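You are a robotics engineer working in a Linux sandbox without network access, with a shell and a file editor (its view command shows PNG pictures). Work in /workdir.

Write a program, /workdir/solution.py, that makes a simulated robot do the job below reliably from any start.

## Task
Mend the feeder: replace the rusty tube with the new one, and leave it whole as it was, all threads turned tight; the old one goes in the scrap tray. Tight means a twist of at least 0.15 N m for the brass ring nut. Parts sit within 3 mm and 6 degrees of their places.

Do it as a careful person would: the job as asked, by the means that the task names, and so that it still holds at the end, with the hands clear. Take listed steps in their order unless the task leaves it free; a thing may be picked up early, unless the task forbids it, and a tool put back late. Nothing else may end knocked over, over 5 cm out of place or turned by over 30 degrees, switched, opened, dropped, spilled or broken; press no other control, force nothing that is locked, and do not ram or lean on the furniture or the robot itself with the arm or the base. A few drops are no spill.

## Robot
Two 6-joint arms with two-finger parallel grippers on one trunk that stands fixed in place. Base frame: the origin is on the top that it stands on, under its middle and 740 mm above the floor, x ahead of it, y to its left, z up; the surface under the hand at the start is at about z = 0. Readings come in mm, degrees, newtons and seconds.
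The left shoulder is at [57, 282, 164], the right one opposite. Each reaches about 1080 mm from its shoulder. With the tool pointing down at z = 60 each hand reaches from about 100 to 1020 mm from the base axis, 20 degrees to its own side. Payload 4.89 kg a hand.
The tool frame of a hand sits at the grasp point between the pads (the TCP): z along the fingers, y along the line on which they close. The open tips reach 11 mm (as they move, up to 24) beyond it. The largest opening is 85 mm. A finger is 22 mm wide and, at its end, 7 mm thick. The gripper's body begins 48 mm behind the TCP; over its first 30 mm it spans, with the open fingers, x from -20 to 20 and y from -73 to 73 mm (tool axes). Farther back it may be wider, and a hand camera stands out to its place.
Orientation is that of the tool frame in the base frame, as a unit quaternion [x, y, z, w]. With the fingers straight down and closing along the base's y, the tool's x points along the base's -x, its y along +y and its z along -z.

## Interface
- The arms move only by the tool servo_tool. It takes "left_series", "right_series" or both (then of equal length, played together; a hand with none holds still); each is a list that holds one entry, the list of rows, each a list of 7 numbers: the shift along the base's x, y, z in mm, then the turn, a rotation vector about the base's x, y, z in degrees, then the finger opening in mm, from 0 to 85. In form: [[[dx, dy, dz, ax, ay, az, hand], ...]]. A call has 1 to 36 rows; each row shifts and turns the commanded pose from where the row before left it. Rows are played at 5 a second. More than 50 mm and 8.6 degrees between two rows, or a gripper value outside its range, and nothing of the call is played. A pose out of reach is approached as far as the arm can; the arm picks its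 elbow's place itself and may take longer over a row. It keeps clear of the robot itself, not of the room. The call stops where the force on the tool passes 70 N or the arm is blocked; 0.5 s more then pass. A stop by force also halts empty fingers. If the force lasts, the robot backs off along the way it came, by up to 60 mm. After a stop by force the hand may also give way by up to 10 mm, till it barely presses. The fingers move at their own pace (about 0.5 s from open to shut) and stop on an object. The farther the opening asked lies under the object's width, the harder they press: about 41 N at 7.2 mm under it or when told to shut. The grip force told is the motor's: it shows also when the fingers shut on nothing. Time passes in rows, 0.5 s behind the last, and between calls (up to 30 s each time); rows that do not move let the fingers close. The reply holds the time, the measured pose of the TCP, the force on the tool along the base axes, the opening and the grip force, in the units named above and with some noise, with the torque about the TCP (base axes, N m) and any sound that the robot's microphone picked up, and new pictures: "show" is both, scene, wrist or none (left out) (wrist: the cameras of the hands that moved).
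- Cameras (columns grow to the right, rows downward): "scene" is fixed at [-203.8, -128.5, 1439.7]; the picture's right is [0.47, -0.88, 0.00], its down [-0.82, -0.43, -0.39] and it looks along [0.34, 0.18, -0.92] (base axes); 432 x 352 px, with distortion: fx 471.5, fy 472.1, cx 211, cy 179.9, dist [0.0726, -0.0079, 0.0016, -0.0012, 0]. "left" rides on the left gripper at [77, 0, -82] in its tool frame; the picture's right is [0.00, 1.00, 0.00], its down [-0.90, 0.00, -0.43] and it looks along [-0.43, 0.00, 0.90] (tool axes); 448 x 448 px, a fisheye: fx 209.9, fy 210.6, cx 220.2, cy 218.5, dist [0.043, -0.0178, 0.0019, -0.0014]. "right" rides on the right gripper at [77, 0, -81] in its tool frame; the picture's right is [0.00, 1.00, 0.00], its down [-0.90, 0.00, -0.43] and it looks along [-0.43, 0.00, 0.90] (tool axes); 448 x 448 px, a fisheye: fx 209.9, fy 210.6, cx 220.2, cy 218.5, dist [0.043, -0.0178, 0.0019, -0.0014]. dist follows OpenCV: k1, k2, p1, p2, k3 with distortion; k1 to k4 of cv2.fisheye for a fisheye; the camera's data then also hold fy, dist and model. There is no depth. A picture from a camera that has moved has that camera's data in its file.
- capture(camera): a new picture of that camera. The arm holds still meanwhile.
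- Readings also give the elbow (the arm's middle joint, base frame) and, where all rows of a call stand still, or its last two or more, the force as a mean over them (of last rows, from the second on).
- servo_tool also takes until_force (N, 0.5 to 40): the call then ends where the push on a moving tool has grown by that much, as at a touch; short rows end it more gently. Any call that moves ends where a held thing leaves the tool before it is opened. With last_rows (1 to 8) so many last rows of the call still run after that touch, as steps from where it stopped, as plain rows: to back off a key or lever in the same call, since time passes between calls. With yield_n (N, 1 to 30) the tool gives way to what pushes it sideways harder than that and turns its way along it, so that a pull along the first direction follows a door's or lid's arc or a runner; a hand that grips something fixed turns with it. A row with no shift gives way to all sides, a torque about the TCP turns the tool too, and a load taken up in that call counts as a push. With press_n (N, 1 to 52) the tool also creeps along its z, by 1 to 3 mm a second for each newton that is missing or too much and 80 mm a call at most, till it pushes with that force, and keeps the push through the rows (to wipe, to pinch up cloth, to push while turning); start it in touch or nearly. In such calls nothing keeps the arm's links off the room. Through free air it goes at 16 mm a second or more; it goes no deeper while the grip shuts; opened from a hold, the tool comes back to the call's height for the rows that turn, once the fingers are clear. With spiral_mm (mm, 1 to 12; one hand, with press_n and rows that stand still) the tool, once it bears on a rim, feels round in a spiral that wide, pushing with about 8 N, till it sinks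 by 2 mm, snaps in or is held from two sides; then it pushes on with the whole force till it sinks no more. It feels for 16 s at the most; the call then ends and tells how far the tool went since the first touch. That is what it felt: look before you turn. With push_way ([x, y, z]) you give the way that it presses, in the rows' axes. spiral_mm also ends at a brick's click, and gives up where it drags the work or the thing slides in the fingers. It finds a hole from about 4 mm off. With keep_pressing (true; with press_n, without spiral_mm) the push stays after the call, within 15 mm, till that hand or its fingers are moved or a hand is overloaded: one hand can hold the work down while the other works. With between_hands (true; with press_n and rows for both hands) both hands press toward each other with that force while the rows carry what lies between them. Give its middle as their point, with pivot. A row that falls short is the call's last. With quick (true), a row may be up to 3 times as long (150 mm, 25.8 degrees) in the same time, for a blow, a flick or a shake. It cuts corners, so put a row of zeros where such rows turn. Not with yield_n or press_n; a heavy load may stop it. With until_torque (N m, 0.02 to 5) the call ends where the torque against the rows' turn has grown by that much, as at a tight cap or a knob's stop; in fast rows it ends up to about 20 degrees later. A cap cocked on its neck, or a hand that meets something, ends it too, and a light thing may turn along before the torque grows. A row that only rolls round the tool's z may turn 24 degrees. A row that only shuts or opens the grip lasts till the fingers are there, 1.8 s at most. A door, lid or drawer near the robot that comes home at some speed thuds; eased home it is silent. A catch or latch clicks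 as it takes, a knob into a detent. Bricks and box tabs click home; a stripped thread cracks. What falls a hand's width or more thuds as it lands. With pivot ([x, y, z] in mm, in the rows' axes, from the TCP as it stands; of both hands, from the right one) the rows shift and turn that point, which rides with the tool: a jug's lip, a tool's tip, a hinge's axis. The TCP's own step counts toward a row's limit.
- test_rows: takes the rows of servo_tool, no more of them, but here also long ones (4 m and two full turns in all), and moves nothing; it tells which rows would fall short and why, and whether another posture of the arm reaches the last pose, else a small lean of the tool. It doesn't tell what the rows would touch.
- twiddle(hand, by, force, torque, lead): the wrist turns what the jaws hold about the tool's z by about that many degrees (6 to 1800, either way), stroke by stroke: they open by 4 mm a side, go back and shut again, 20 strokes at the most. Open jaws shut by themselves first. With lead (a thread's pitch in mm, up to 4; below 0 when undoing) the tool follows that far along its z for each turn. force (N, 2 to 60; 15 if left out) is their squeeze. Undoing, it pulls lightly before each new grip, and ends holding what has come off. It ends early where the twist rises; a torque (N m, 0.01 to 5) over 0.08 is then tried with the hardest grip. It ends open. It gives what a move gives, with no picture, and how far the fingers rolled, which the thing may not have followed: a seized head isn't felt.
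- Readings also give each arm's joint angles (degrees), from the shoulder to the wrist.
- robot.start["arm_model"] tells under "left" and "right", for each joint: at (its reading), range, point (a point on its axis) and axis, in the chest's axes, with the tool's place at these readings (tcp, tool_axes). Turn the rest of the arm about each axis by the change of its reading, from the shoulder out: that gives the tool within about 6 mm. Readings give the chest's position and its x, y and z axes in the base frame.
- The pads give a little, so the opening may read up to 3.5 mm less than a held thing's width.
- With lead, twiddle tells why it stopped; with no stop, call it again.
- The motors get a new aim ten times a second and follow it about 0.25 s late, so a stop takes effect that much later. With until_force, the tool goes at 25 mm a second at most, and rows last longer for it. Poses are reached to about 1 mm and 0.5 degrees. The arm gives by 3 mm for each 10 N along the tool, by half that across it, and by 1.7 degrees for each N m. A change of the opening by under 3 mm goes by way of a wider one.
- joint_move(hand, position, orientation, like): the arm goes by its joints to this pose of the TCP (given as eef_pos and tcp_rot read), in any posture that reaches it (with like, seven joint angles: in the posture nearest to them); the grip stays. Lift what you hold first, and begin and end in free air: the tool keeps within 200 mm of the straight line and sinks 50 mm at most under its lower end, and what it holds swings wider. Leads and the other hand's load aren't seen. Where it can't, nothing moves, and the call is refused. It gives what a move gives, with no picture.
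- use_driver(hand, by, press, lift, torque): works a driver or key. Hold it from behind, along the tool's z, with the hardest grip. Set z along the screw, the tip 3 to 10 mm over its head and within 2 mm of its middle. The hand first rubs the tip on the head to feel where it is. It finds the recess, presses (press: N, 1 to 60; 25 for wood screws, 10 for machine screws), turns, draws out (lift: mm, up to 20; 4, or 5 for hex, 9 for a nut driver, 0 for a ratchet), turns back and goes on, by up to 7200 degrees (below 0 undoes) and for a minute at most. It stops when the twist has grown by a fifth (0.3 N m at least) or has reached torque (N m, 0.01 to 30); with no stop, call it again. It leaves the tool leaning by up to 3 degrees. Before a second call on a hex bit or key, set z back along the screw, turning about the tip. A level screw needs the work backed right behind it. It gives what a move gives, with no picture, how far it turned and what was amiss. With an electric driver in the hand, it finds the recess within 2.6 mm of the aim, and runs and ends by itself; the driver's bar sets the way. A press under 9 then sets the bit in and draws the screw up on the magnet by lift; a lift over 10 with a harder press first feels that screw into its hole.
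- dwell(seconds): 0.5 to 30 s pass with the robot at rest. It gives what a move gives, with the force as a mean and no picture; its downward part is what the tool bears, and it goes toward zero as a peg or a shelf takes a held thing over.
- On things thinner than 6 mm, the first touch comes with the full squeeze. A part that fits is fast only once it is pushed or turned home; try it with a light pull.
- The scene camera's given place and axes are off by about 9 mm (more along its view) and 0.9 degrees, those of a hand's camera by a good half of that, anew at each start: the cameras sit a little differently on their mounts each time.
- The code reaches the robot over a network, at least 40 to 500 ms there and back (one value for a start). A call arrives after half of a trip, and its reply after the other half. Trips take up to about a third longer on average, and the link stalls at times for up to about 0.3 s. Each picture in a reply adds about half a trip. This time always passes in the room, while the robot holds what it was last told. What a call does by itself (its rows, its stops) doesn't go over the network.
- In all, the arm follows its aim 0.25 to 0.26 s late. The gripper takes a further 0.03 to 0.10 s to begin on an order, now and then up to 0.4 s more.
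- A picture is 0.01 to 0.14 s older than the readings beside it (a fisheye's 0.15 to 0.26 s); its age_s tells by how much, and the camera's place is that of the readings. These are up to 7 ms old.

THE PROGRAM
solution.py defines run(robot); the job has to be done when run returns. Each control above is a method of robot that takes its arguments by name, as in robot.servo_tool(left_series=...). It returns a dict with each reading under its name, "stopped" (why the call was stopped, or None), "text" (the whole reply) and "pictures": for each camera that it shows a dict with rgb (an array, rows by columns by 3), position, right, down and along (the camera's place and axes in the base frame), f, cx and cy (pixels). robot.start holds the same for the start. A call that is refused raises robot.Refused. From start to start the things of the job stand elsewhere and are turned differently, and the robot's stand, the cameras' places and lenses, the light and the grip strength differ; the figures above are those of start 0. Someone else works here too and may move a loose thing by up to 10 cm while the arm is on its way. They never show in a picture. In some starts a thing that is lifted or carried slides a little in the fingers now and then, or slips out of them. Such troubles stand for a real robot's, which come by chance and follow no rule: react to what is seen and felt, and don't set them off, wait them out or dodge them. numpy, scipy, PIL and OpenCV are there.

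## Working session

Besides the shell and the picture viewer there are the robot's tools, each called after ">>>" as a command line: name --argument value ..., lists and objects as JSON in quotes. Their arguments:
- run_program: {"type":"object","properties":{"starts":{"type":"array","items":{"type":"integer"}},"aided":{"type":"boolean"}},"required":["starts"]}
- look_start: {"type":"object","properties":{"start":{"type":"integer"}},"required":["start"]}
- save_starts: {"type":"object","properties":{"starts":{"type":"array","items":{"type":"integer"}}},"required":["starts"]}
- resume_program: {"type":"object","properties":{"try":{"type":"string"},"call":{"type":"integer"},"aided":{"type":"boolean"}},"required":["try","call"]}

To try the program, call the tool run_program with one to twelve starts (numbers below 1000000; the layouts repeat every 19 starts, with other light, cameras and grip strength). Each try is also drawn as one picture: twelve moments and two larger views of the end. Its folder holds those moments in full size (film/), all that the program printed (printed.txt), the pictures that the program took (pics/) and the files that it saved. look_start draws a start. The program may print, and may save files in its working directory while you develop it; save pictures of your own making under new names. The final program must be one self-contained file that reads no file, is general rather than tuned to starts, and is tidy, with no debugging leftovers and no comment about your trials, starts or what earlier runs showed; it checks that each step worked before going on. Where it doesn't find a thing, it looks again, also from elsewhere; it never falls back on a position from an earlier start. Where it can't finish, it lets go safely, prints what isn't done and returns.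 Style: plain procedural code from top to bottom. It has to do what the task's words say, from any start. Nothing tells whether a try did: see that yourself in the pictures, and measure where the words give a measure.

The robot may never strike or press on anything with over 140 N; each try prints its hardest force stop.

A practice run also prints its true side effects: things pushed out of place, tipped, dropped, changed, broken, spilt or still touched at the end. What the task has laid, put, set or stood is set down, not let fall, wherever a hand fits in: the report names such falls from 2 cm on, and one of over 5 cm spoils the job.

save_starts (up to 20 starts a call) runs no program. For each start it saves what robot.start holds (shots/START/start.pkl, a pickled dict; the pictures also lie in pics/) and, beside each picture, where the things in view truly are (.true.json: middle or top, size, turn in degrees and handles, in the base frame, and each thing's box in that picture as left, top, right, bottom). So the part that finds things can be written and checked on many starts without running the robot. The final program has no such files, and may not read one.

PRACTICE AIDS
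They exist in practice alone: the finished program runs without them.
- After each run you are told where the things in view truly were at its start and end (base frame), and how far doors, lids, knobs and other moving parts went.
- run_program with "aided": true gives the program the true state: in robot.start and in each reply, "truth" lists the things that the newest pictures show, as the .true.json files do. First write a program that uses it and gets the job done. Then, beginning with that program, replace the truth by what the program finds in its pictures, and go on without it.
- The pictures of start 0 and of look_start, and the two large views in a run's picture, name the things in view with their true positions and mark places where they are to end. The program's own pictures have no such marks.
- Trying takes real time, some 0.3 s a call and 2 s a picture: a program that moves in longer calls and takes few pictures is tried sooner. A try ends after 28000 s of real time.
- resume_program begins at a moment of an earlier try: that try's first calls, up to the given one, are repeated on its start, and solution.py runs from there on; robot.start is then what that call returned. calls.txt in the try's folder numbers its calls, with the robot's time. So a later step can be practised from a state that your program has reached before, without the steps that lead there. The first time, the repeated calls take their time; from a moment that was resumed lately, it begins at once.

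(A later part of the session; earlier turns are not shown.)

```bash
cd /workdir/dev; wc -l sol.py; sed -n 1,330p sol.py
```

```text
903 sol.py
"""Mend the feeder: take it apart, swap the rusty tube for the new one and build it up again.

The left hand does the work and finds everything with its own camera.
Lengths are in mm, angles in degrees, places in the base frame.
"""
from collections import namedtuple

import cv2
import numpy as np
from scipy.optimize import least_squares
from scipy.spatial.transform import Rotation


class Slipped(Exception):
    """The held part has left the fingers."""


class Stuck(Exception):
    """A step cannot be finished."""


# ---------------------------------------------------------------- the things of the job

def turn(axes, degrees):
    return Rotation.from_euler(axes, degrees, degrees=True)


def circle(radius, z, n=32):
    t = np.linspace(0, 2 * np.pi, n, endpoint=False)
    return np.stack([radius * np.cos(t), radius * np.sin(t), np.full(n, float(z))], -1)


def lathe(*profile):
    return np.vstack([circle(radius, z) for radius, z in profile])


def band(*loops):
    """The convex pieces of a closed band that runs along these loops of points."""
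    return [np.vstack([loop[[i - 1, i]] for loop in loops]) for i in range(len(loops[0]))]


UP = np.array([0.0, 0.0, 1.0])
BOARD = 12.0        # top of the board
ROD_TIP = 193.5     # top of the feeder's rod
CLEAR = 260.0       # the empty hand passes over everything at this height
LOW = 68.0          # a carried part passes over the small things at this height
YAW = 90            # usual bearing of the hand's camera side
TIGHT = 0.35        # twist in N m at which the nut is well tight
ATTEMPTS = 5

STANDING = [turn('z', 0)]
HEADED = [turn('z', heading) for heading in range(0, 180, 30)]
LYING = [heading * turn('y', 90) for heading in HEADED]
FLAT = [turn('z', heading) * turn('y', 100) * turn('z', 90) for heading in range(0, 360, 30)]
OVERTURNED = [turn('y', 180)]
RING = band(*[turn('x', 90).apply(circle(15 + r, z, 16)) + 27 * UP for r, z, _ in circle(3, 0, 8)])
TUBE = band(circle(28, 0, 16), circle(28, 114, 16))
BOX = [np.array([[x, y, 30] for x in (-75, 75) for y in (-60, 60)] + [[0, 0, 0]], float)]

# Convex pieces about the middle of the underside, colour, least contrast, and the ways to rest:
# as it should, and after a fall.
Look = namedtuple('Look', 'pieces colour contrast stances tumbled')
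LOOKS = {
    'nut': Look([lathe((9, 0), (9, 9))] + RING, 'brass', 0.35, HEADED, FLAT),
    'cap': Look([lathe((14, 0), (14, 10), (12, 12))], 'red', 0.35, STANDING, LYING + OVERTURNED),
    'roof': Look([lathe((60, 0), (60, 2), (13, 25)), lathe((13, 25), (13, 34))], 'green', 0.45, STANDING, []),
    'collar': Look([lathe((26, 0), (26, 7)), lathe((29, 7), (29, 19))], 'smooth', 0.4, STANDING, LYING + OVERTURNED),
    'new tube': Look(TUBE, 'mesh', 0.3, STANDING, LYING),
    'old tube': Look(TUBE, 'rust', 0.25, STANDING, LYING),
    'tray': Look(BOX, 'grey', 0.55, HEADED, []),
    'hole': Look([circle(3.6, 0)], 'dark', 0.3, STANDING, []),
    'rod tip': Look([circle(2.6, 0)], 'white', 0.4, STANDING, []),
}

# Height of the underside on the feeder; the tool's height over the underside and the width held
# in an upright grip; how far up the part is widest, and that width; the room it needs on the board.
Part = namedtuple('Part', 'seat grip width waist girth room')
PARTS = {
    'nut': Part(184, 40, 6, 27, 36, 32),
    'cap': Part(172, 25, 26.5, 6, 26.5, 32),
    'roof': Part(138, 50, 25, 1, 120, 78),
    'collar': Part(131, 28.5, 58, 13, 58, 46),
    'new tube': Part(24, 125, 56, 57, 56, 110),
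    'old tube': Part(24, 124, 55, 57, 55, 110),
}

# Places on the board, from the feeder's axis.
LANE = 160
LEAFLET = np.array([270, 196])
OPEN_SPOT = (150, 340)
SPOTS = [(250, -95), (250, -30), (370, 0), (250, 50), (340, -100), (170, -110), (170, 120), (160, 250), (160, 400)]

VIEWPOINTS = [(330, 100, 400), (330, -180, 400), (450, 0, 400), (330, 280, 400), (190, -80, 400), (360, 480, 400)]
HEADINGS = [YAW + swing for swing in (0, -40, 40, -80, 80, 130, 180)]

Sight = namedtuple('Sight', 'contrast place attitude')
S = {}


def points(name):
    return np.vstack(LOOKS[name].pieces)


def middle(name, sight):
    return sight.place + sight.attitude.apply(points(name).mean(0))


def upright(sight):
    return sight.attitude.apply(UP)[2] > 0.9


def bearing(vector):
    return np.degrees(np.arctan2(vector[1], vector[0]))


def heading_of(sight, axis=(1, 0, 0)):
    """The one of the two bearings along a thing's axis that is nearer to the usual one."""
    return YAW + (bearing(sight.attitude.apply(axis)) - YAW + 90) % 180 - 90


def apart(a, b):
    return np.hypot(a[0] - b[0], a[1] - b[1])


def in_tray(xy, margin=0):
    tray = S['seen'].get('tray')
    return tray is not None and np.all(np.abs(tray.attitude.inv().apply([*xy[:2], 0] - tray.place)[:2]) < np.array([72, 57]) + margin)


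def ground(xy):
    """Height of what a loose part rests on: the tray's floor, the board, or the table beside it."""
    dx, dy = xy[:2] - S['axis']
    return BOARD + 4 if in_tray(xy) else BOARD if dx > -74 and dy > -260 else 0.0


# ---------------------------------------------------------------- moving

def tcp():
    return np.array(S['now']['left_eef_pos'], float)


def tool():
    return Rotation.from_quat(S['now']['left_tcp_rot'])


def yaw():
    """Bearing of the camera side, counted on through the wrist's whole range."""
    about = S['now']['left_joint angles'][6] + 150
    return about + (bearing(tool().apply([1, 0, 0])) - about + 180) % 360 - 180


def pointing(heading, lean=0):
    """Fingers down with the camera on the side of this heading; the wrist leans to that side."""
    return turn('z', heading) * turn('y', lean) * turn('x', 180)


def play(steps, **options):
    """Play steps of shift and turn. Tell whether one of the options' stops ended them."""
    steps = np.diff(np.round(np.cumsum(steps, 0), 1), axis=0, prepend=0)
    rows = [step + [S['opening']] for step in np.round(steps, 1).tolist()]
    for first in range(0, len(rows), 36):
        now = S['now'] = S['robot'].servo_tool(left_series=[rows[first:first + 36]], **options)
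        if S['held'] and now['left_finger_gap'] < S['width'] / 2:
            S['unsettled'].add(S['held'])
            release()
            raise Slipped()
        if now['stopped']:
            return True
    return False


def shift(vector=(0, 0, 0), roll=0, rows=1, **options):
    return play(np.tile([*vector, 0, 0, roll], (rows, 1)) / rows, **options)


def fingers(opening):
    S['opening'] = opening
    shift()


def open_for(width):
    fingers(min(max(width + 24, 46), 85))


def release():
    S['held'] = None
    open_for(S['width'])


def weight():
    """The load that hangs on the hand, as a mean over a short rest."""
    shift(rows=7)
    return -S['now']['left_contact_force'][2]


def twist():
    shift(rows=4)
    return S['now']['left_wrist_torque'][2]


def go(goal, heading=None, lean=0):
    """Move in a straight line through free air and make sure that the hand has arrived."""
    for _ in range(3):
        heading = yaw() if heading is None else heading
        way, roll = goal - tcp(), heading - yaw()
        tilt = (turn('z', -roll) * pointing(heading, lean) * tool().inv()).as_rotvec(degrees=True)
        n = int(max(np.linalg.norm(way) / (20 if S['held'] else 35), (abs(roll) + np.linalg.norm(tilt)) / 8)) + 1
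        path = [turn('z', roll * i / n) * Rotation.from_rotvec(tilt * i / n, degrees=True) for i in range(n + 1)]
        if play([[*way / n, *(b * a.inv()).as_rotvec(degrees=True)] for a, b in zip(path, path[1:])]):
            shift(rows=3)
        if np.linalg.norm(goal - tcp()) < 6 and abs(heading - yaw()) < 6:
            return
    raise Stuck('the hand cannot get to %s' % np.round(goal))


def rise(z):
    way = z - tcp()[2]
    if way > 1 and shift(way * UP, rows=int(way / (15 if S['held'] else 30)) + 1):
        shift(rows=3)


def carry(xy, heading):
    """Carry the held part along a lane in front of the feeder, low except where something tall stands."""
    lane = S['axis'][0] + LANE
    corners = [tcp()[:2], (lane, tcp()[1]), (lane, xy[1]), xy[:2]]
    tall = [S['axis']] + [middle(name, sight) for name, sight in S['seen'].items() if 'tube' in name]
    reach = 90 if S['depth'] > 100 else LANE - 15
    for start, end in zip(corners, corners[1:]):
        if apart(start, end) > 5:
            crowded = any(apart(place, thing) < reach for place in np.linspace(start, end, 20) for thing in tall)
            z = (ROD_TIP + 15 if crowded else LOW) + S['depth']
            rise(z)
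            if tcp()[2] > z + 30:
                go(np.array([*start, z]))
            go(np.array([*end, z]), heading)


def travel(xy, z, heading):
    """Go up, across and down again."""
    if apart(xy, tcp()) > 15 or abs(heading - yaw()) > 15:
        if S['held']:
            carry(xy, heading)
        else:
            rise(max(z, CLEAR))
            go(np.array([*xy[:2], max(z, CLEAR, min(tcp()[2], 340))]), heading)
    go(np.array([*xy[:2], z]), heading)


def settle(xy):
    """Work off the joints' slack until the tool is over this place."""
    for _ in range(6):
        if apart(xy, tcp()) < 0.5:
            return
        shift([*0.8 * (xy[:2] - tcp()[:2]), 0])


def lower(z, force=3, step=3):
    """Go straight down to this height. Tell whether a touch came first."""
    way = tcp()[2] - z
    return way > 0 and shift(-way * UP, rows=int(way / step) + 1, until_force=force)


def clearance(xy, heading):
    """How far the hand's sides and its camera keep off the feeder and the leaflet, up to what is enough."""
    corners = xy[:2] - S['axis'] + turn('z', heading).apply([[100, 0, 0], [0, 73, 0], [0, -73, 0]])[:, :2]
    return min(15, np.hypot(*corners.T).min() - 60, (LEAFLET - corners).max(1).min())


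def reachable(xy, z, headings=HEADINGS):
    """The first of the clearest headings with which the arm can come down at this place, or None."""
    high = max(tcp()[2], CLEAR)
    for heading in sorted(headings, key=lambda heading: -clearance(xy, heading)):
        rows = [[0, 0, high - tcp()[2], 0, 0, 0], [*(xy[:2] - tcp()[:2]), 0, 0, 0, heading - yaw()], [0, 0, z - high, 0, 0, 0]]
        reply = S['robot'].test_rows(left_series=[[np.round(row, 1).tolist() + [80] for row in rows]])
        if 'fall short' not in reply['text']:
            return heading
    return None


def heading_for(xy, z, headings=HEADINGS):
    heading = reachable(xy, z, headings)
    if heading is None:
        raise Stuck('the arm does not reach %s' % np.round(xy[:2]))
    return heading


# ---------------------------------------------------------------- seeing

def ramp(value, low, high):
    return np.clip((value - low) / (high - low), 0, 1).astype(np.float32)


def colours(rgb):
    """Maps of the parts' colours, taken against the wood so that the light's cast drops out."""
    light = np.log(cv2.GaussianBlur(rgb.astype(np.float32), (0, 0), 0.6) + 6)
    ratios = light[..., :2] - light[..., 1:]
    if 'wood' not in S:
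        centre = np.s_[60:260, 150:300]
        S['wood'] = np.median(ratios[centre][rgb[centre].max(-1) < 250], axis=0)
    red, yellow = np.moveaxis(ratios - S['wood'], -1, 0)
    lit = ramp(light.max(-1), np.log(22), np.log(32))
    green = ramp(-red, 0.25, 0.5) * lit
    grey = ramp(-red - yellow, 0.08, 0.3) * (1 - green) * lit
    grain = cv2.medianBlur(np.abs(cv2.Laplacian(light.mean(-1), cv2.CV_32F)), 5)
    rough = ramp(cv2.dilate(grain, np.ones((3, 3))), 0.03, 0.07)
    crimson = ramp(red - yellow, 0.4, 0.9) * lit
    wires = ramp(cv2.morphologyEx(red, cv2.MORPH_TOPHAT, np.ones((11, 11))), 0.06, 0.16) * ramp(red, -0.1, 0) * lit
    return {
        'green': green,
        'grey': grey,
        'mesh': grey * rough,
        'smooth': grey * (1 - cv2.morphologyEx(rough, cv2.MORPH_OPEN, np.ones((17, 17)))),
        'red': crimson,
        'rust': cv2.morphologyEx(wires, cv2.MORPH_CLOSE, np.ones((9, 9))) * (1 - cv2.dilate(cv2.erode(crimson, np.ones((5, 5))), np.ones((11, 11)))),
        'brass': ramp(yellow, 0.15, 0.55) * ramp(red, -0.15, 0) * lit,
        'dark': -light.max(-1),
        'white': light.min(-1),
    }


def look():
    """A picture from the resting hand, with the camera's place taken from the tool's."""
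    shift()
    view = dict(S['robot'].capture(camera='left')['pictures']['left'])
    view['axes'] = np.array([view['right'], view['down'], view['along']], float)
    S.setdefault('lever', view['axes'] @ (view['position'] - tcp()))
    view['position'] = tcp() + S['lever'] @ view['axes']
    view.update(colours(view['rgb']))
    return view
```

```bash
cd /workdir/dev; sed -n 330,660p sol.py
```

```text
def camera(view, mount=None):
    mount = S['mount'] if mount is None else mount
    return view['position'] + mount[:3] @ view['axes'], Rotation.from_rotvec(mount[3:], degrees=True).as_matrix() @ view['axes']


def project(view, places, mount=None):
    origin, axes = camera(view, mount)
    p = (places - origin) @ axes.T
    r = np.hypot(p[..., 0], p[..., 1]) + 1e-9
    angle = np.arctan2(r, p[..., 2])
    scale = angle * np.polyval([*view['dist'][3::-1], 1], angle ** 2) / r
    return p[..., :2] * scale[..., None] * [view['f'], view['fy']] + [view['cx'], view['cy']]


def on_level(view, pixel, z):
    origin, axes = camera(view)
    q = (pixel - [view['cx'], view['cy']]) / [view['f'], view['fy']]
    r = angle = np.hypot(*q) + 1e-9
    for _ in range(6):
        angle = r / np.polyval([*view['dist'][3::-1], 1], angle ** 2)
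    ray = np.array([*(q / r * np.sin(angle)), np.cos(angle)]) @ axes
    return origin + ray * (z - origin[2]) / min(ray[2], -0.05)


def in_view(view, place):
    offset = project(view, place) - [view['cx'], view['cy']]
    return np.hypot(*offset) < 0.9 * view['f'] and offset[1] < 0.4 * view['f']


def sample(image, pixels):
    pixels = pixels.astype(np.float32)
    return cv2.remap(image, pixels[..., 0], pixels[..., 1], cv2.INTER_LINEAR)


def peak(values):
    """Where a table is highest, between its cells, counted from its middle."""
    index = np.array(np.unravel_index(values.argmax(), values.shape))
    place = index - (np.array(values.shape) - 1) / 2
    for k, step in enumerate(np.eye(values.ndim, dtype=int)):
        if 0 < index[k] < values.shape[k] - 1:
            a, b, c = (values[tuple(index + i * step)] for i in (-1, 0, 1))
            place[k] += 0.5 * (a - c) / (a - 2 * b + c - 1e-9)
    return place


def match(view, name, place, attitude, reach):
    """Slide a thing's outline over its colour, up to reach from this place, to where it stands out most."""
    pieces = [project(view, piece @ attitude.as_matrix().T + place) for piece in LOOKS[name].pieces]
    corner = np.floor(np.vstack(pieces).min(0)).astype(int) - 8
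    size = np.ceil(np.vstack(pieces).max(0)).astype(int) + 9 - corner
    fine = np.zeros(size[::-1] * 3, np.uint8)
    for piece in pieces:
        cv2.fillConvexPoly(fine, cv2.convexHull(np.round((piece - corner) * 24 + 8).astype(np.int32)), 255, shift=3)
    inside = cv2.resize(fine, tuple(size), interpolation=cv2.INTER_AREA).astype(np.float32) / 255
    around = cv2.GaussianBlur(inside, (0, 0), 3) * (1 - inside)
    centre = place + attitude.apply(points(name).mean(0))
    span = int(reach * view['f'] / np.linalg.norm(centre - view['position'])) + 2
    crop = np.float32([[1, 0, span - corner[0]], [0, 1, span - corner[1]]])
    patch = cv2.warpAffine(view[LOOKS[name].colour], crop, tuple(size + 2 * span))
    contrast = cv2.matchTemplate(patch, inside / inside.sum() - around / around.sum(), cv2.TM_CCORR)
    moved = on_level(view, project(view, centre) + peak(contrast)[::-1], centre[2]) - centre
    return Sight(float(contrast.max()), place + moved, attitude)


def best(sights):
    return max(sights, key=lambda sight: sight.contrast, default=Sight(0, None, None))


def resting(name, xy, attitude, level=None):
    """The place of a thing that rests in this attitude with its middle over xy."""
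    body = attitude.apply(points(name))
    level = ground(xy) if level is None else level
    return np.array([*(xy[:2] - body.mean(0)[:2]), level - body[:, 2].min()])


def refine(view, name, xy, attitude, level=None, reach=15):
    """Fit the place, and the heading where it shows, of a thing that rests about there."""
    headed = LOOKS[name].stances is HEADED or abs(attitude.apply(UP)[2]) < 0.9
    for span, swing in ((reach, 15), (4, 7), (2, 3), (1, 1.5)):
        tried = [turn('z', angle) * attitude for angle in ((0, -swing, swing) if headed else (0,))]
        sight = best(match(view, name, resting(name, xy, one, level), one, span) for one in tried)
        xy, attitude = middle(name, sight), sight.attitude
    return sight


def plain(name, sight):
    return sight.contrast > LOOKS[name].contrast


def possible(name, xy):
    """Leave out the robot, the leaflet and the things that look like this one."""
    if xy[0] < 0 or apart(xy, (0, 0)) < 80:
        return False
    if 'axis' not in S:
        return xy[0] < 450
    offset = xy[:2] - S['axis']
    if np.all(offset > LEAFLET - 10) or offset[0] > 450:
        return False
    if name in ('new tube', 'collar') and in_tray(xy, 25) or name == 'old tube' and np.abs(offset).max() < 60:
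        return False
    return True


def stances(name):
    return LOOKS[name].stances + (LOOKS[name].tumbled if name in S['unsettled'] else [])


def scan(view, name, centre, radius, level=None):
    """The best sight of a thing within this radius of a place."""
    steps = np.arange(-(radius // 60), radius // 60 + 1) * 60
    anchors = [np.add(centre[:2], (dx, dy)) for dx in steps for dy in steps if np.hypot(dx, dy) <= radius]
    anchors = [xy for xy in anchors if in_view(view, np.array([*xy, level or BOARD]))]
    found = []
    for stance in stances(name):
        sights = [match(view, name, resting(name, xy, stance, level), stance, 35) for xy in anchors]
        sights = sorted((s for s in sights if possible(name, middle(name, s))), key=lambda s: -s.contrast)
        found += [refine(view, name, middle(name, s), stance, level) for s in sights[:2]]
    return best(found)


def survey(name, level=None):
    """Look for a thing all over the table, from one place after the other."""
    for viewpoint in VIEWPOINTS:
        travel(viewpoint, viewpoint[2], YAW)
        sight = scan(look(), name, (340, viewpoint[1]), 360, level)
        if plain(name, sight):
            yield sight


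def find(name):
    """Bring the hand over a loose thing and give a fresh sight of it."""
    def guesses():
        if name in S['seen']:
            yield S['seen'][name]
        yield from survey(name)

    for sight in guesses():
        for _ in range(3):
            xy = middle(name, sight)
            heading = reachable(xy, CLEAR)
            if heading is None:
                break
            travel(xy, CLEAR, heading)
            sight = scan(look(), name, xy, 130)
            if not plain(name, sight):
                break
            S['seen'][name] = sight
            if apart(xy, middle(name, sight)) < 30:
                return sight
    raise Stuck('the %s is nowhere to be seen' % name)


def rim_edges(view, axis):
    """Points of the roof's rim, the pixels where the picture shows them, and the outline's normals."""
    rim = circle(60, PARTS['roof'].seat + 2, 90)
    pixels = project(view, rim + [*axis, 0])
    normals = (np.roll(pixels, -1, 0) - np.roll(pixels, 1, 0))[:, ::-1] * [1, -1]
    normals *= np.sign(np.sum(normals * (pixels - pixels.mean(0)))) / np.linalg.norm(normals, axis=1, keepdims=True)
    across = pixels[:, None] + np.arange(-9, 9.1, 0.5)[:, None] * normals[:, None]
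    rgb = cv2.GaussianBlur(view['rgb'].astype(np.float32), (0, 0), 0.8)
    fall = -np.gradient(sample(rgb[..., 1] * np.exp(S['wood'][0]) - rgb[..., 0], across), axis=1)
    found = pixels + 0.5 * np.array([peak(row) for row in fall]) * normals
    green, hidden = sample(view['green'], across), sample(view['red'] + view['brass'], across)
    good = (green[:, :3].mean(1) > 0.7) & (green[:, -3:].mean(1) < 0.2) & (hidden.max(1) < 0.5)
    return rim[good], found[good], normals[good]


def calibrate(views, axis):
    """Fit the camera's seat on the hand and the feeder's axis to the roof's rim. Tell whether they fit."""
    def misfit(x):
        errors = [np.sum((project(view, rim + [*x[6:8], 0], x[:6]) - found) * normals, 1) + x[8]
                  for view, (rim, found, normals) in zip(views, edges)]
        return np.concatenate(errors + [x[:3] / 8, x[3:6], x[8:] * 2])

    guess = np.array([*S['mount'], *axis, 0.0])
    for _ in range(3):
        edges = [rim_edges(view, guess[6:8]) for view in views]
        fit = least_squares(misfit, guess, loss='soft_l1', f_scale=0.4)
        guess = fit.x
        S['mount'] = guess[:6]
    if min(len(rim) for rim, _, _ in edges) < 35 or np.median(np.abs(fit.fun)) > 0.5:
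        S['mount'] = np.zeros(6)
        return False
    S['axis'] = guess[6:8]
    return True


def on_feeder(name):
    """Look down on the feeder, take its axis anew from the rod's tip, and give the sight of this part on it, or None."""
    for heading in (YAW, YAW - 25, YAW + 25):
        travel(S['axis'], CLEAR if name == 'nut' else 230, heading)
        view = S['bench'] = look()
        tip = refine(view, 'rod tip', S['axis'], STANDING[0], ROD_TIP, 3)
        if name != 'nut' and plain('rod tip', tip):
            S['axis'] = tip.place[:2]
        sight = best(refine(view, name, S['axis'], stance, PARTS[name].seat, 4) for stance in LOOKS[name].stances)
        if plain(name, sight) and apart(sight.place, S['axis']) < 15:
            return sight
    return None


def offset_in_hand(name):
    """Where the held part's axis is, from the tool and in the tool's axes."""
    place, attitude = tcp() - S['depth'] * UP, turn('z', yaw())
    view = look()
    if name in ('cap', 'roof', 'collar'):
        sight = refine(view, 'hole', place, attitude, place[2] + points(name)[:, 2].max(), 6)
    else:
        sight = match(view, name, match(view, name, place, attitude, 6).place, attitude, 1)
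    return tool().inv().apply([*(sight.place - place)[:2], 0])


# ---------------------------------------------------------------- handling

def close_on(name, width, underside):
    """Shut the fingers and tell whether they hold something of this width."""
    S['width'] = width
    fingers(0)
    if abs(S['now']['left_finger_gap'] - width) > 4.5:
        release()
        return False
    S.update(held=name, depth=tcp()[2] - underside)
    S['seen'].pop(name, None)
    return True


def grasp(name, place):
    """Come down round an upright part from right above it and take hold."""
    part = PARTS[name]
    z = place[2] + part.grip
    open_for(part.width)
    go(np.array([*place[:2], z + 25]))
    lower(z, 4, 5)
    if tcp()[2] < z + 4:
        settle(place)
        if close_on(name, part.width, place[2]):
            return True
    rise(z + 45)
    return False


def grasp_tumbled(name, sight, heading, lean=0):
    """Take a part that is not upright across its waist, with the wrist leaning toward the heading."""
    part, body = PARTS[name], sight.place + sight.attitude.apply(points(name))
    ahead, back = turn('z', heading).apply([1, 0, 0]), -pointing(heading, lean).apply(UP)
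    tips = sight.place + sight.attitude.apply(part.waist * UP) - 12 * back
    tips[2] = max(tips[2], body[:, 2].min() + 2.5 + 11 * np.sin(np.radians(lean)))
    if lean:
        along = (body - tips) @ ahead
        tips += max(0, along.min() + 10.5, along.max() - 37) * ahead
    goal = tips + (24 - (part.girth / 2 - 6) ** 2 / 105) * back
    open_for(part.girth)
    travel(goal + 70 * back, goal[2] + 90, heading)
    go(goal + 55 * back, heading, lean)
    shift(goal - tcp(), rows=12, until_force=4)
    if np.linalg.norm(goal - tcp()) < 20:
        settle(goal)
        if close_on(name, part.girth, body[:, 2].min()):
            return True
    go(goal + 70 * back, heading, lean)
    return False


def put_down(xy, headings=HEADINGS):
    """Carry the held part to this place, set it down by touch and let go."""
    name, z = S['held'], ground(xy) + S['depth']
    travel(xy, z + 35, heading_for(xy, z - 5, headings))
    lower(z + 8, 3, 5)
    if tcp()[2] > z + 20:
        return False
    lower(z - 15, 2.5, 2)
    release()
    S['seen'][name] = Sight(1, np.array([*xy[:2], ground(xy)]), STANDING[0])
    rise(z + 45)
    return True


def free_spots(name):
    """Places beside the feeder that showed bare board last time, with room for this part and the hand."""
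    view, room = S['bench'], PARTS[name].room
    things = sum(view[colour] for colour in ('green', 'red', 'brass', 'grey'))
    for spot in S['axis'] + SPOTS:
        area = np.stack([circle(radius, BOARD) for radius in np.linspace(3, min(room, 70), 8)]) + [*spot, 0]
        crowded = any(apart(spot, middle(other, sight)) < room + PARTS[other].room
                      for other, sight in S['seen'].items() if other in PARTS)
        if not crowded and not in_tray(spot, room) and sample(things, project(view, area)).mean() < 0.08:
            if reachable(spot, BOARD + 20) is not None:
                yield spot


def put_aside():
    name = S['held']
    if not any(put_down(spot) for spot in free_spots(name)):
        raise Stuck('there is no free place for the %s' % name)


def take_as_it_lies(name, sight):
    """Take a tumbled part from above, if it can be with its top toward the camera's side."""
    top, centre = sight.attitude.apply(UP), middle(name, sight)
    heading = heading_of(sight, UP)
    headings = [heading, heading + 180, heading - 180]
    if top[2] < -0.9:
        headings = HEADINGS
    elif name == 'nut':
        headings.sort(key=lambda heading: turn('z', -heading).apply(top)[0] < 0)
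    return grasp_tumbled(name, sight, heading_for(centre, centre[2] + 10, headings))


def stand_up(name, sight):
    """One step toward righting a tumbled part: lay it ready in the open, or there give it a quarter turn."""
    spot, top = S['axis'] + OPEN_SPOT, sight.attitude.apply(UP)
    heading = YAW if top[2] < -0.9 else bearing(top) if name == 'nut' else heading_of(sight, UP)
    if apart(middle(name, sight), spot) > 30 or abs(heading - YAW) > 15:
        if take_as_it_lies(name, sight) and not put_down(spot, [YAW]):
            put_aside()
    elif grasp_tumbled(name, sight, heading, 35):
        body = sight.place + sight.attitude.apply(points(name))
        z = BOARD + ((tcp() - body) @ turn('z', heading).apply([1, 0, 0])).max()
        rise(z + 45)
        go(tcp(), heading, -55)
        lower(z + 10, 3, 5)
        lower(z - 10, 2.5, 2)
        release()
        S['seen'][name] = Sight(1, np.array([*tcp()[:2], BOARD]), STANDING[0])
        go(tcp() - 70 * tool().apply(UP), heading, -55)
        rise(CLEAR)
        go(tcp(), heading)
```

```bash
cd /workdir/dev; sed -n 660,1000p sol.py; cat dbg.py; cat drops.py; cat off.py; cat crop.py; cat vm.py
```

```text
def pick_up(name):
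    """Find a loose part, wherever and however it rests by now, and take it from above."""
    part = PARTS[name]
    for _ in range(2 * ATTEMPTS):
        sight = find(name)
        if upright(sight):
            z, heading = sight.place[2] + part.grip, heading_of(sight)
            open_for(part.width)
            travel(sight.place, z + 45, heading_for(sight.place, z, [heading, heading + 180] if name == 'nut' else HEADINGS))
            close = refine(look(), name, sight.place, sight.attitude)
            if plain(name, close) and apart(close.place, sight.place) < 8 and grasp(name, close.place):
                return
            S['unsettled'].add(name)
        elif name != 'old tube':
            stand_up(name, sight)
        elif take_as_it_lies(name, sight):
            return
    raise Stuck('the %s cannot be picked up' % name)


def threaded():
    """Pull on the held nut. While its thread holds, the whole feeder hangs on it."""
    for pulled in (4, 8):
        shift(4 * UP)
        if weight() > 2.2:
            shift(-pulled * UP)
            return True
    return False


def regrip_nut(roll, lift):
    """Let go of the nut, roll the wrist back by half a turn and take it again."""
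    underside = tcp()[2] + lift - S['depth']
    release()
    shift(lift * UP, roll, 8)
    return close_on('nut', PARTS['nut'].width, underside)


def lift_off(name, sight):
    """Take a part that shows on the feeder, by half turns if it is the nut, and lift it over the rod."""
    place = sight.place if apart(sight.place, S['axis']) > 4 else np.array([*S['axis'], sight.place[2]])
    if name == 'nut':
        go(tcp(), YAW + (heading_of(sight) - YAW + 135) % 180 - 135)
    if not grasp(name, place):
        return False
    if name == 'nut':
        for _ in range(24):
            shift(0.5 * UP, 180, 8)
            if not threaded():
                break
            if not regrip_nut(-180, 0):
                return False
        else:
            raise Stuck('the nut does not come off')
    rise(ROD_TIP + 15 + S['depth'])
    return True


def fetch(name):
    """Take a part from the feeder, or else from wherever it is. Tell whether the hand has it."""
    sight = None if name in S['seen'] else on_feeder(name)
    if sight:
        return lift_off(name, sight)
    pick_up(name)
    return True


def feel_for_rod(name, heading):
    """Bring the held part's hole over the rod and try around there until it goes on."""
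    clear = ROD_TIP + S['depth']
    travel(S['axis'], clear + 20, YAW)
    aim = S['axis'] - pointing(heading).apply(offset_in_hand(name))[:2]
    touch, drop = (clear - 14, 4) if name == 'roof' else (clear, 1.2 if name == 'nut' else 4)
    go(np.array([*aim, clear + 20]), heading)
    lower(touch + 5, 3, 5)
    tries = sorted((aim + (dx, dy) for dx in np.arange(-4, 4.1, 0.25) for dy in np.arange(-4, 4.1, 0.25)), key=lambda xy: apart(xy, aim))
    for _ in range(12):
        settle(tries[0])
        lower(touch - 7, 3, 2)
        if tcp()[2] < touch - drop:
            return True
        tries = [xy for xy in tries if apart(xy, tcp()) > 1.2]
        shift(5 * UP, rows=2)
    return False


def drive_nut():
    """Turn the held nut in to the end of the wrist's stroke. Tell whether it has come tight."""
    for _ in range(12):
        way = yaw() - YAW
        if way < 4:
            break
        if shift(-way / 300 * UP, -way, int(way / 12) + 1, until_torque=0.25):
            shift(roll=-10, rows=3)
        for _ in range(15):
            torque = twist()
            if torque > TIGHT:
                return True
            if torque < 0.13:
                break
            shift(roll=-5, rows=2)
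    return False


# ---------------------------------------------------------------- the steps of the job
# Each step tells whether it is done; one that is not, or that loses its part, is begun again.

def find_feeder(name):
    """Find the feeder by its roof and look at it from all sides, which also shows how the camera sits."""
    for sight in survey(name, PARTS[name].seat):
        views = [look()]
        for z, heading in ((335, YAW - 90), (CLEAR, YAW + 180), (CLEAR, YAW)):
            travel(sight.place, z, heading)
            views.append(look())
        if calibrate(views, sight.place[:2]):
            for other, view in (('tray', views[1]), ('new tube', views[0])):
                sight = scan(view, other, view['position'], 360)
                S['seen'][other] = sight if plain(other, sight) else find(other)
            return True
    return False


def take_off(name):
    """Take a part off the feeder and put it aside. One that has fallen is looked for when it is needed."""
    sight = on_feeder(name)
    if not sight:
        return name in S['unsettled']
    if not lift_off(name, sight):
        return False
    put_aside()
    return True


def scrap(name):
    """Set the old tube down in the tray."""
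    find('new tube')
    tray = find('tray')
    if not fetch(name):
        return False
    if not put_down(tray.place, [heading_of(tray)] + HEADINGS):
        put_aside()
        return False
    return in_tray(middle(name, find(name)), -15)


def put_on(name):
    """Thread a part on the rod and let it down on its seat."""
    if not fetch(name):
        return False
    z = PARTS[name].seat + S['depth']
    if name == 'new tube':
        travel(S['axis'], z + 40, YAW)
        settle(S['axis'])
    if name == 'new tube' or feel_for_rod(name, YAW):
        lower(z + 8, 4, 5)
        lower(z - 8, 4, 2)
    if tcp()[2] < z + 4:
        release()
    else:
        rise(ROD_TIP + 15 + S['depth'])
        put_aside()
    sight = on_feeder(name)
    return name not in S['seen'] and sight and apart(sight.place, S['axis']) < 5


def screw_on(name):
    """Start the nut on the rod, turn it home by half turns and tighten it."""
    if not fetch(name):
        return False
    if feel_for_rod(name, YAW + 180):
        for stroke in range(24):
            shift(-UP)
            if drive_nut():
                if tcp()[2] - S['depth'] > PARTS[name].seat + 3.5:
                    raise Stuck('the nut is tight before it is home')
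                release()
                return on_feeder(name)
            if stroke == 2 and not threaded():
                break
            if not regrip_nut(180, 1.1):
                return False
        else:
            raise Stuck('the nut does not get tight')
    rise(ROD_TIP + 15 + S['depth'])
    put_aside()
    return False


def see_through(step, name):
    for _ in range(ATTEMPTS):
        try:
            if step(name):
                return
        except Slipped:
            pass
    raise Stuck('it does not work out with the %s' % name)


def park_right_arm():
    """Hold the right hand up high, out of the left one's way."""
    way = np.array([350, -150, 950]) - S['now']['right_eef_pos']
    row = np.round(way / 20, 1).tolist() + [0, -4.5, 0, 85]
    S['now'] = S['robot'].servo_tool(right_series=[[row] * 20])


def withdraw():
    """Set down what is still held and take the hand away."""
    try:
        if S['held'] and apart(tcp(), S['axis']) > 15:
            put_aside()
    except (Slipped, Stuck):
        pass
    if S['held']:
        lower(S['depth'] - 10)
        release()
    rise(400)


def run(robot):
    steps = [
        ('find the feeder', find_feeder, 'roof'),
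        ('unscrew the nut', take_off, 'nut'),
        ('take off the cap', take_off, 'cap'),
        ('take off the roof', take_off, 'roof'),
        ('take off the collar', take_off, 'collar'),
        ('put the old tube in the tray', scrap, 'old tube'),
        ('put on the new tube', put_on, 'new tube'),
        ('put on the collar', put_on, 'collar'),
        ('put on the roof', put_on, 'roof'),
        ('put on the cap', put_on, 'cap'),
        ('screw on the nut', screw_on, 'nut'),
    ]
    S.clear()
    S.update(robot=robot, now=robot.start, opening=85, held=None, mount=np.zeros(6), seen={}, unsettled={'new tube'})
    try:
        park_right_arm()
        while steps:
            see_through(*steps[0][1:])
            steps.pop(0)
        print('The feeder is mended.')
    except (Stuck, robot.Refused) as reason:
        print('Stopped: %s. Not done: %s.' % (reason, ', '.join(step[0] for step in steps)))
    withdraw()


# ---- development log
import pickle as _pk
_LOG = open('log.txt', 'w')
def _f(v):
    if isinstance(v, Sight):
        return 'none' if v.place is None else '<%.2f %s h%.0f u%.1f>' % (v.contrast, _f(v.place), bearing(v.attitude.apply([1, 0, 1e-3]) if upright(v) else v.attitude.apply(UP)), v.attitude.apply(UP)[2])
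    if isinstance(v, (np.ndarray, list, tuple)): return '(' + ' '.join(_f(x) for x in v) + ')'
    if isinstance(v, (float, np.floating)): return '%g' % round(float(v), 2 if abs(v) < 3 else 1)
    if isinstance(v, dict): return 'view%d' % v.get('n', -1)
    if isinstance(v, Rotation): return 'R'
    return str(v)
def _log(*a):
    n = S['now']
    print('%4.0f c%d' % (n['time'], _N[1]), *a, '| p', _f(tcp()), 'y%.0f' % yaw(), 'F', _f(n['left_contact_force']), 'T', _f(n['left_wrist_torque'][2]), 'g', n['left_finger_gap'], file=_LOG, flush=True)
_N = [0, 0]
def _wrap(name):
    f = globals()[name]
    def g(*a, **k):
        try: r = f(*a, **k)
        except Exception as e:
            _log(name, _f(a), 'RAISED', repr(e)); raise
        _log(name, _f(a), '->', _f(r)); return r
    globals()[name] = g
_look = look
def look():
    v = _look(); _N[0] += 1; v['n'] = _N[0]
    _pk.dump({'view': {k: v[k] for k in ('rgb', 'position', 'axes', 'f', 'fy', 'cx', 'cy', 'dist')}, 'tcp': tcp(), 'quat': S['now']['left_tcp_rot'], 'truth': _T[0],
              'S': {k: S.get(k) for k in ('mount', 'wood', 'axis', 'held', 'depth', 'unsettled')}, 'seen': {k: (s.contrast, s.place, s.attitude.as_quat()) for k, s in S['seen'].items()}}, open('v%03d.pkl' % _N[0], 'wb'))
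    return v
_T = [None]
class _Spy:
    def __init__(s, r): s.r = r; s.start = r.start; s.Refused = r.Refused
    def __getattr__(s, name):
        def call(**k):
            if name == 'servo_tool' and 'left_series' in k and '_drop' in globals(): k = _drop(k)
            out = getattr(s.r, name)(**k); _N[1] += 1
            if name == 'capture': _T[0] = out.get('truth')
            if name == 'test_rows' and 'fall short' in out['text']: _log('  test', out['text'][:150])
            if name == 'servo_tool':
                extra = [l for l in out['text'].split('\n') if not l.startswith(('left_', 'right_', 'time', 'chest', 'left joints', 'right joints', 'stop', 'truth'))]
                if extra or out['stopped'] and not any(x.startswith('until') for x in k) or out['stopped'] and 'grown' not in out['stopped'] and _N[1] < 0: _log('  !!', out['stopped'], extra); print('!!', out['time'], S['held'], str(out['stopped'])[:60], str(extra)[:90])
            return out
        return call
for _n in 'scan on_feeder offset_in_hand close_on put_down lower weight twist calibrate grasp_tumbled stand_up feel_for_rod find pick_up take_off scrap put_on screw_on heading_for'.split():
    if _n in globals(): _wrap(_n)
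_refine = refine
def refine(view, name, *a, **k):
    r = _refine(view, name, *a, **k)
    import sys
    if sys._getframe(1).f_code.co_name not in ('<genexpr>', '<listcomp>', 'scan'): _log('  refine', _f(view), name, _f(r))
    return r
_run = run
def run(robot):
    _run(_Spy(robot)); print('t', S['now']['time'])
import pickle,sys
plan=eval(sys.argv[1])
keys={}
for st,p in plan.items():
    d=pickle.load(open('/workdir/shots/%d/start.pkl'%st,'rb')); keys[tuple(round(x/3) for x in d['left_eef_pos'])]=p; keys[tuple(round(x/3) for x in d['left_eef_pos'])]=(d['left_eef_pos'],p)
print('''
_PLAN = %r
def _drop(k):
    if 'plan' not in S:
        S['plan'] = [list(x) for pos, p in _PLAN if np.linalg.norm(np.array(pos) - S['robot'].start['left_eef_pos']) < 3 for x in p]
    rows = [list(r) for r in k['left_series'][0]]
    if not S['held'] or 'axis' not in S: return k
    path = tcp() + np.cumsum(np.array(rows)[:, :3], 0)
    d0, d = apart(tcp(), S['axis']), np.array([apart(p, S['axis']) for p in path])
    for item in S['plan']:
        name, way, dist = item
        if name == S['held'] and (d0 < 20 and d[-1] > 140 if way == 'off' else d0 > 140 and d[-1] < 20):
            i = int(np.argmin(abs(d - dist)))
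            rows = rows[:i + 2]
            for r in rows[i:]: r[6] = 85
            rows += [[0] * 6 + [85]] * 2 + [[0] * 6 + [0]] * 4
            S['plan'].remove(item); print('DROP', item, S['now']['time']); _log('DROP', item)
            return dict(k, left_series=[rows])
    return k
''' % [(list(v[0]),v[1]) for v in keys.values()])
import sol,pickle,glob,numpy as np,cv2
from sol import *
np.set_printoptions(precision=2,suppress=True,linewidth=200)
NAMES={'nut':'brass ring nut','cap':'red rain cap','roof':'feeder roof','collar':'black collar','new tube':'new tube','old tube':'rusty tube'}
def W(f):
    D=pickle.load(open(f,'rb')); S.clear(); S.update({k:v for k,v in D['S'].items() if v is not None}); S['held']=D['S']['held']
    S.setdefault('unsettled',{'new tube'})
    S['seen']={k:Sight(c,p,Rotation.from_quat(q)) for k,(c,p,q) in D['seen'].items()}
    S['now']={'left_eef_pos':D['tcp'],'left_tcp_rot':D['quat'],'left_joint angles':[0]*7}
    v=D['view']; v['truth']={t['name']:t for t in D['truth'] or [] if 'centre' in t}; v.update(colours(v['rgb'])); return v
# crop.py out-size radius_mm scale file:name ...   crops round the true place of a thing
import sys
from off import *
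from mont import mont
cols=int(sys.argv[1]); rad=float(sys.argv[2]); ims=[]
for a in sys.argv[3:]:
    st,n,name=a.split(':'); run,st=st.split('/')
    v=W('../runs/%s_start%s/v%03d.pkl'%(run,st,int(n)))
    t=v['truth'].get(NAMES[name]); c=np.array(t['centre'] if t else [*tcp()[:2],20])
    p=project(v,c); r=rad*v['f']/np.linalg.norm(c-v['position']); k=128/r
    im=cv2.warpAffine(v['rgb'][...,::-1],np.float32([[k,0,128-k*p[0]],[0,k,128-k*p[1]]]),(256,256),flags=cv2.INTER_CUBIC)
    cv2.putText(im,a+(' t%s'%t['tilt'] if t else ''),(2,12),0,0.4,(0,255,255),1); ims.append(im)
    if t: print(a,t['centre'],t['tilt'],t['yaw'],t['foot_top_z'])
mont(ims,cols,'m.png')
import sys,pickle,cv2,numpy as np
from mont import mont
ims=[]
for f in sys.argv[3:]:
    D=pickle.load(open(f,'rb')); i=np.ascontiguousarray(D['view']['rgb'][...,::-1]); s=float(sys.argv[2])
    i=cv2.resize(i,None,fx=s,fy=s,interpolation=cv2.INTER_CUBIC); cv2.putText(i,f[-22:],(2,12),0,0.4,(0,255,255),1); ims.append(i)
mont(ims,int(sys.argv[1]),'m.png')
```

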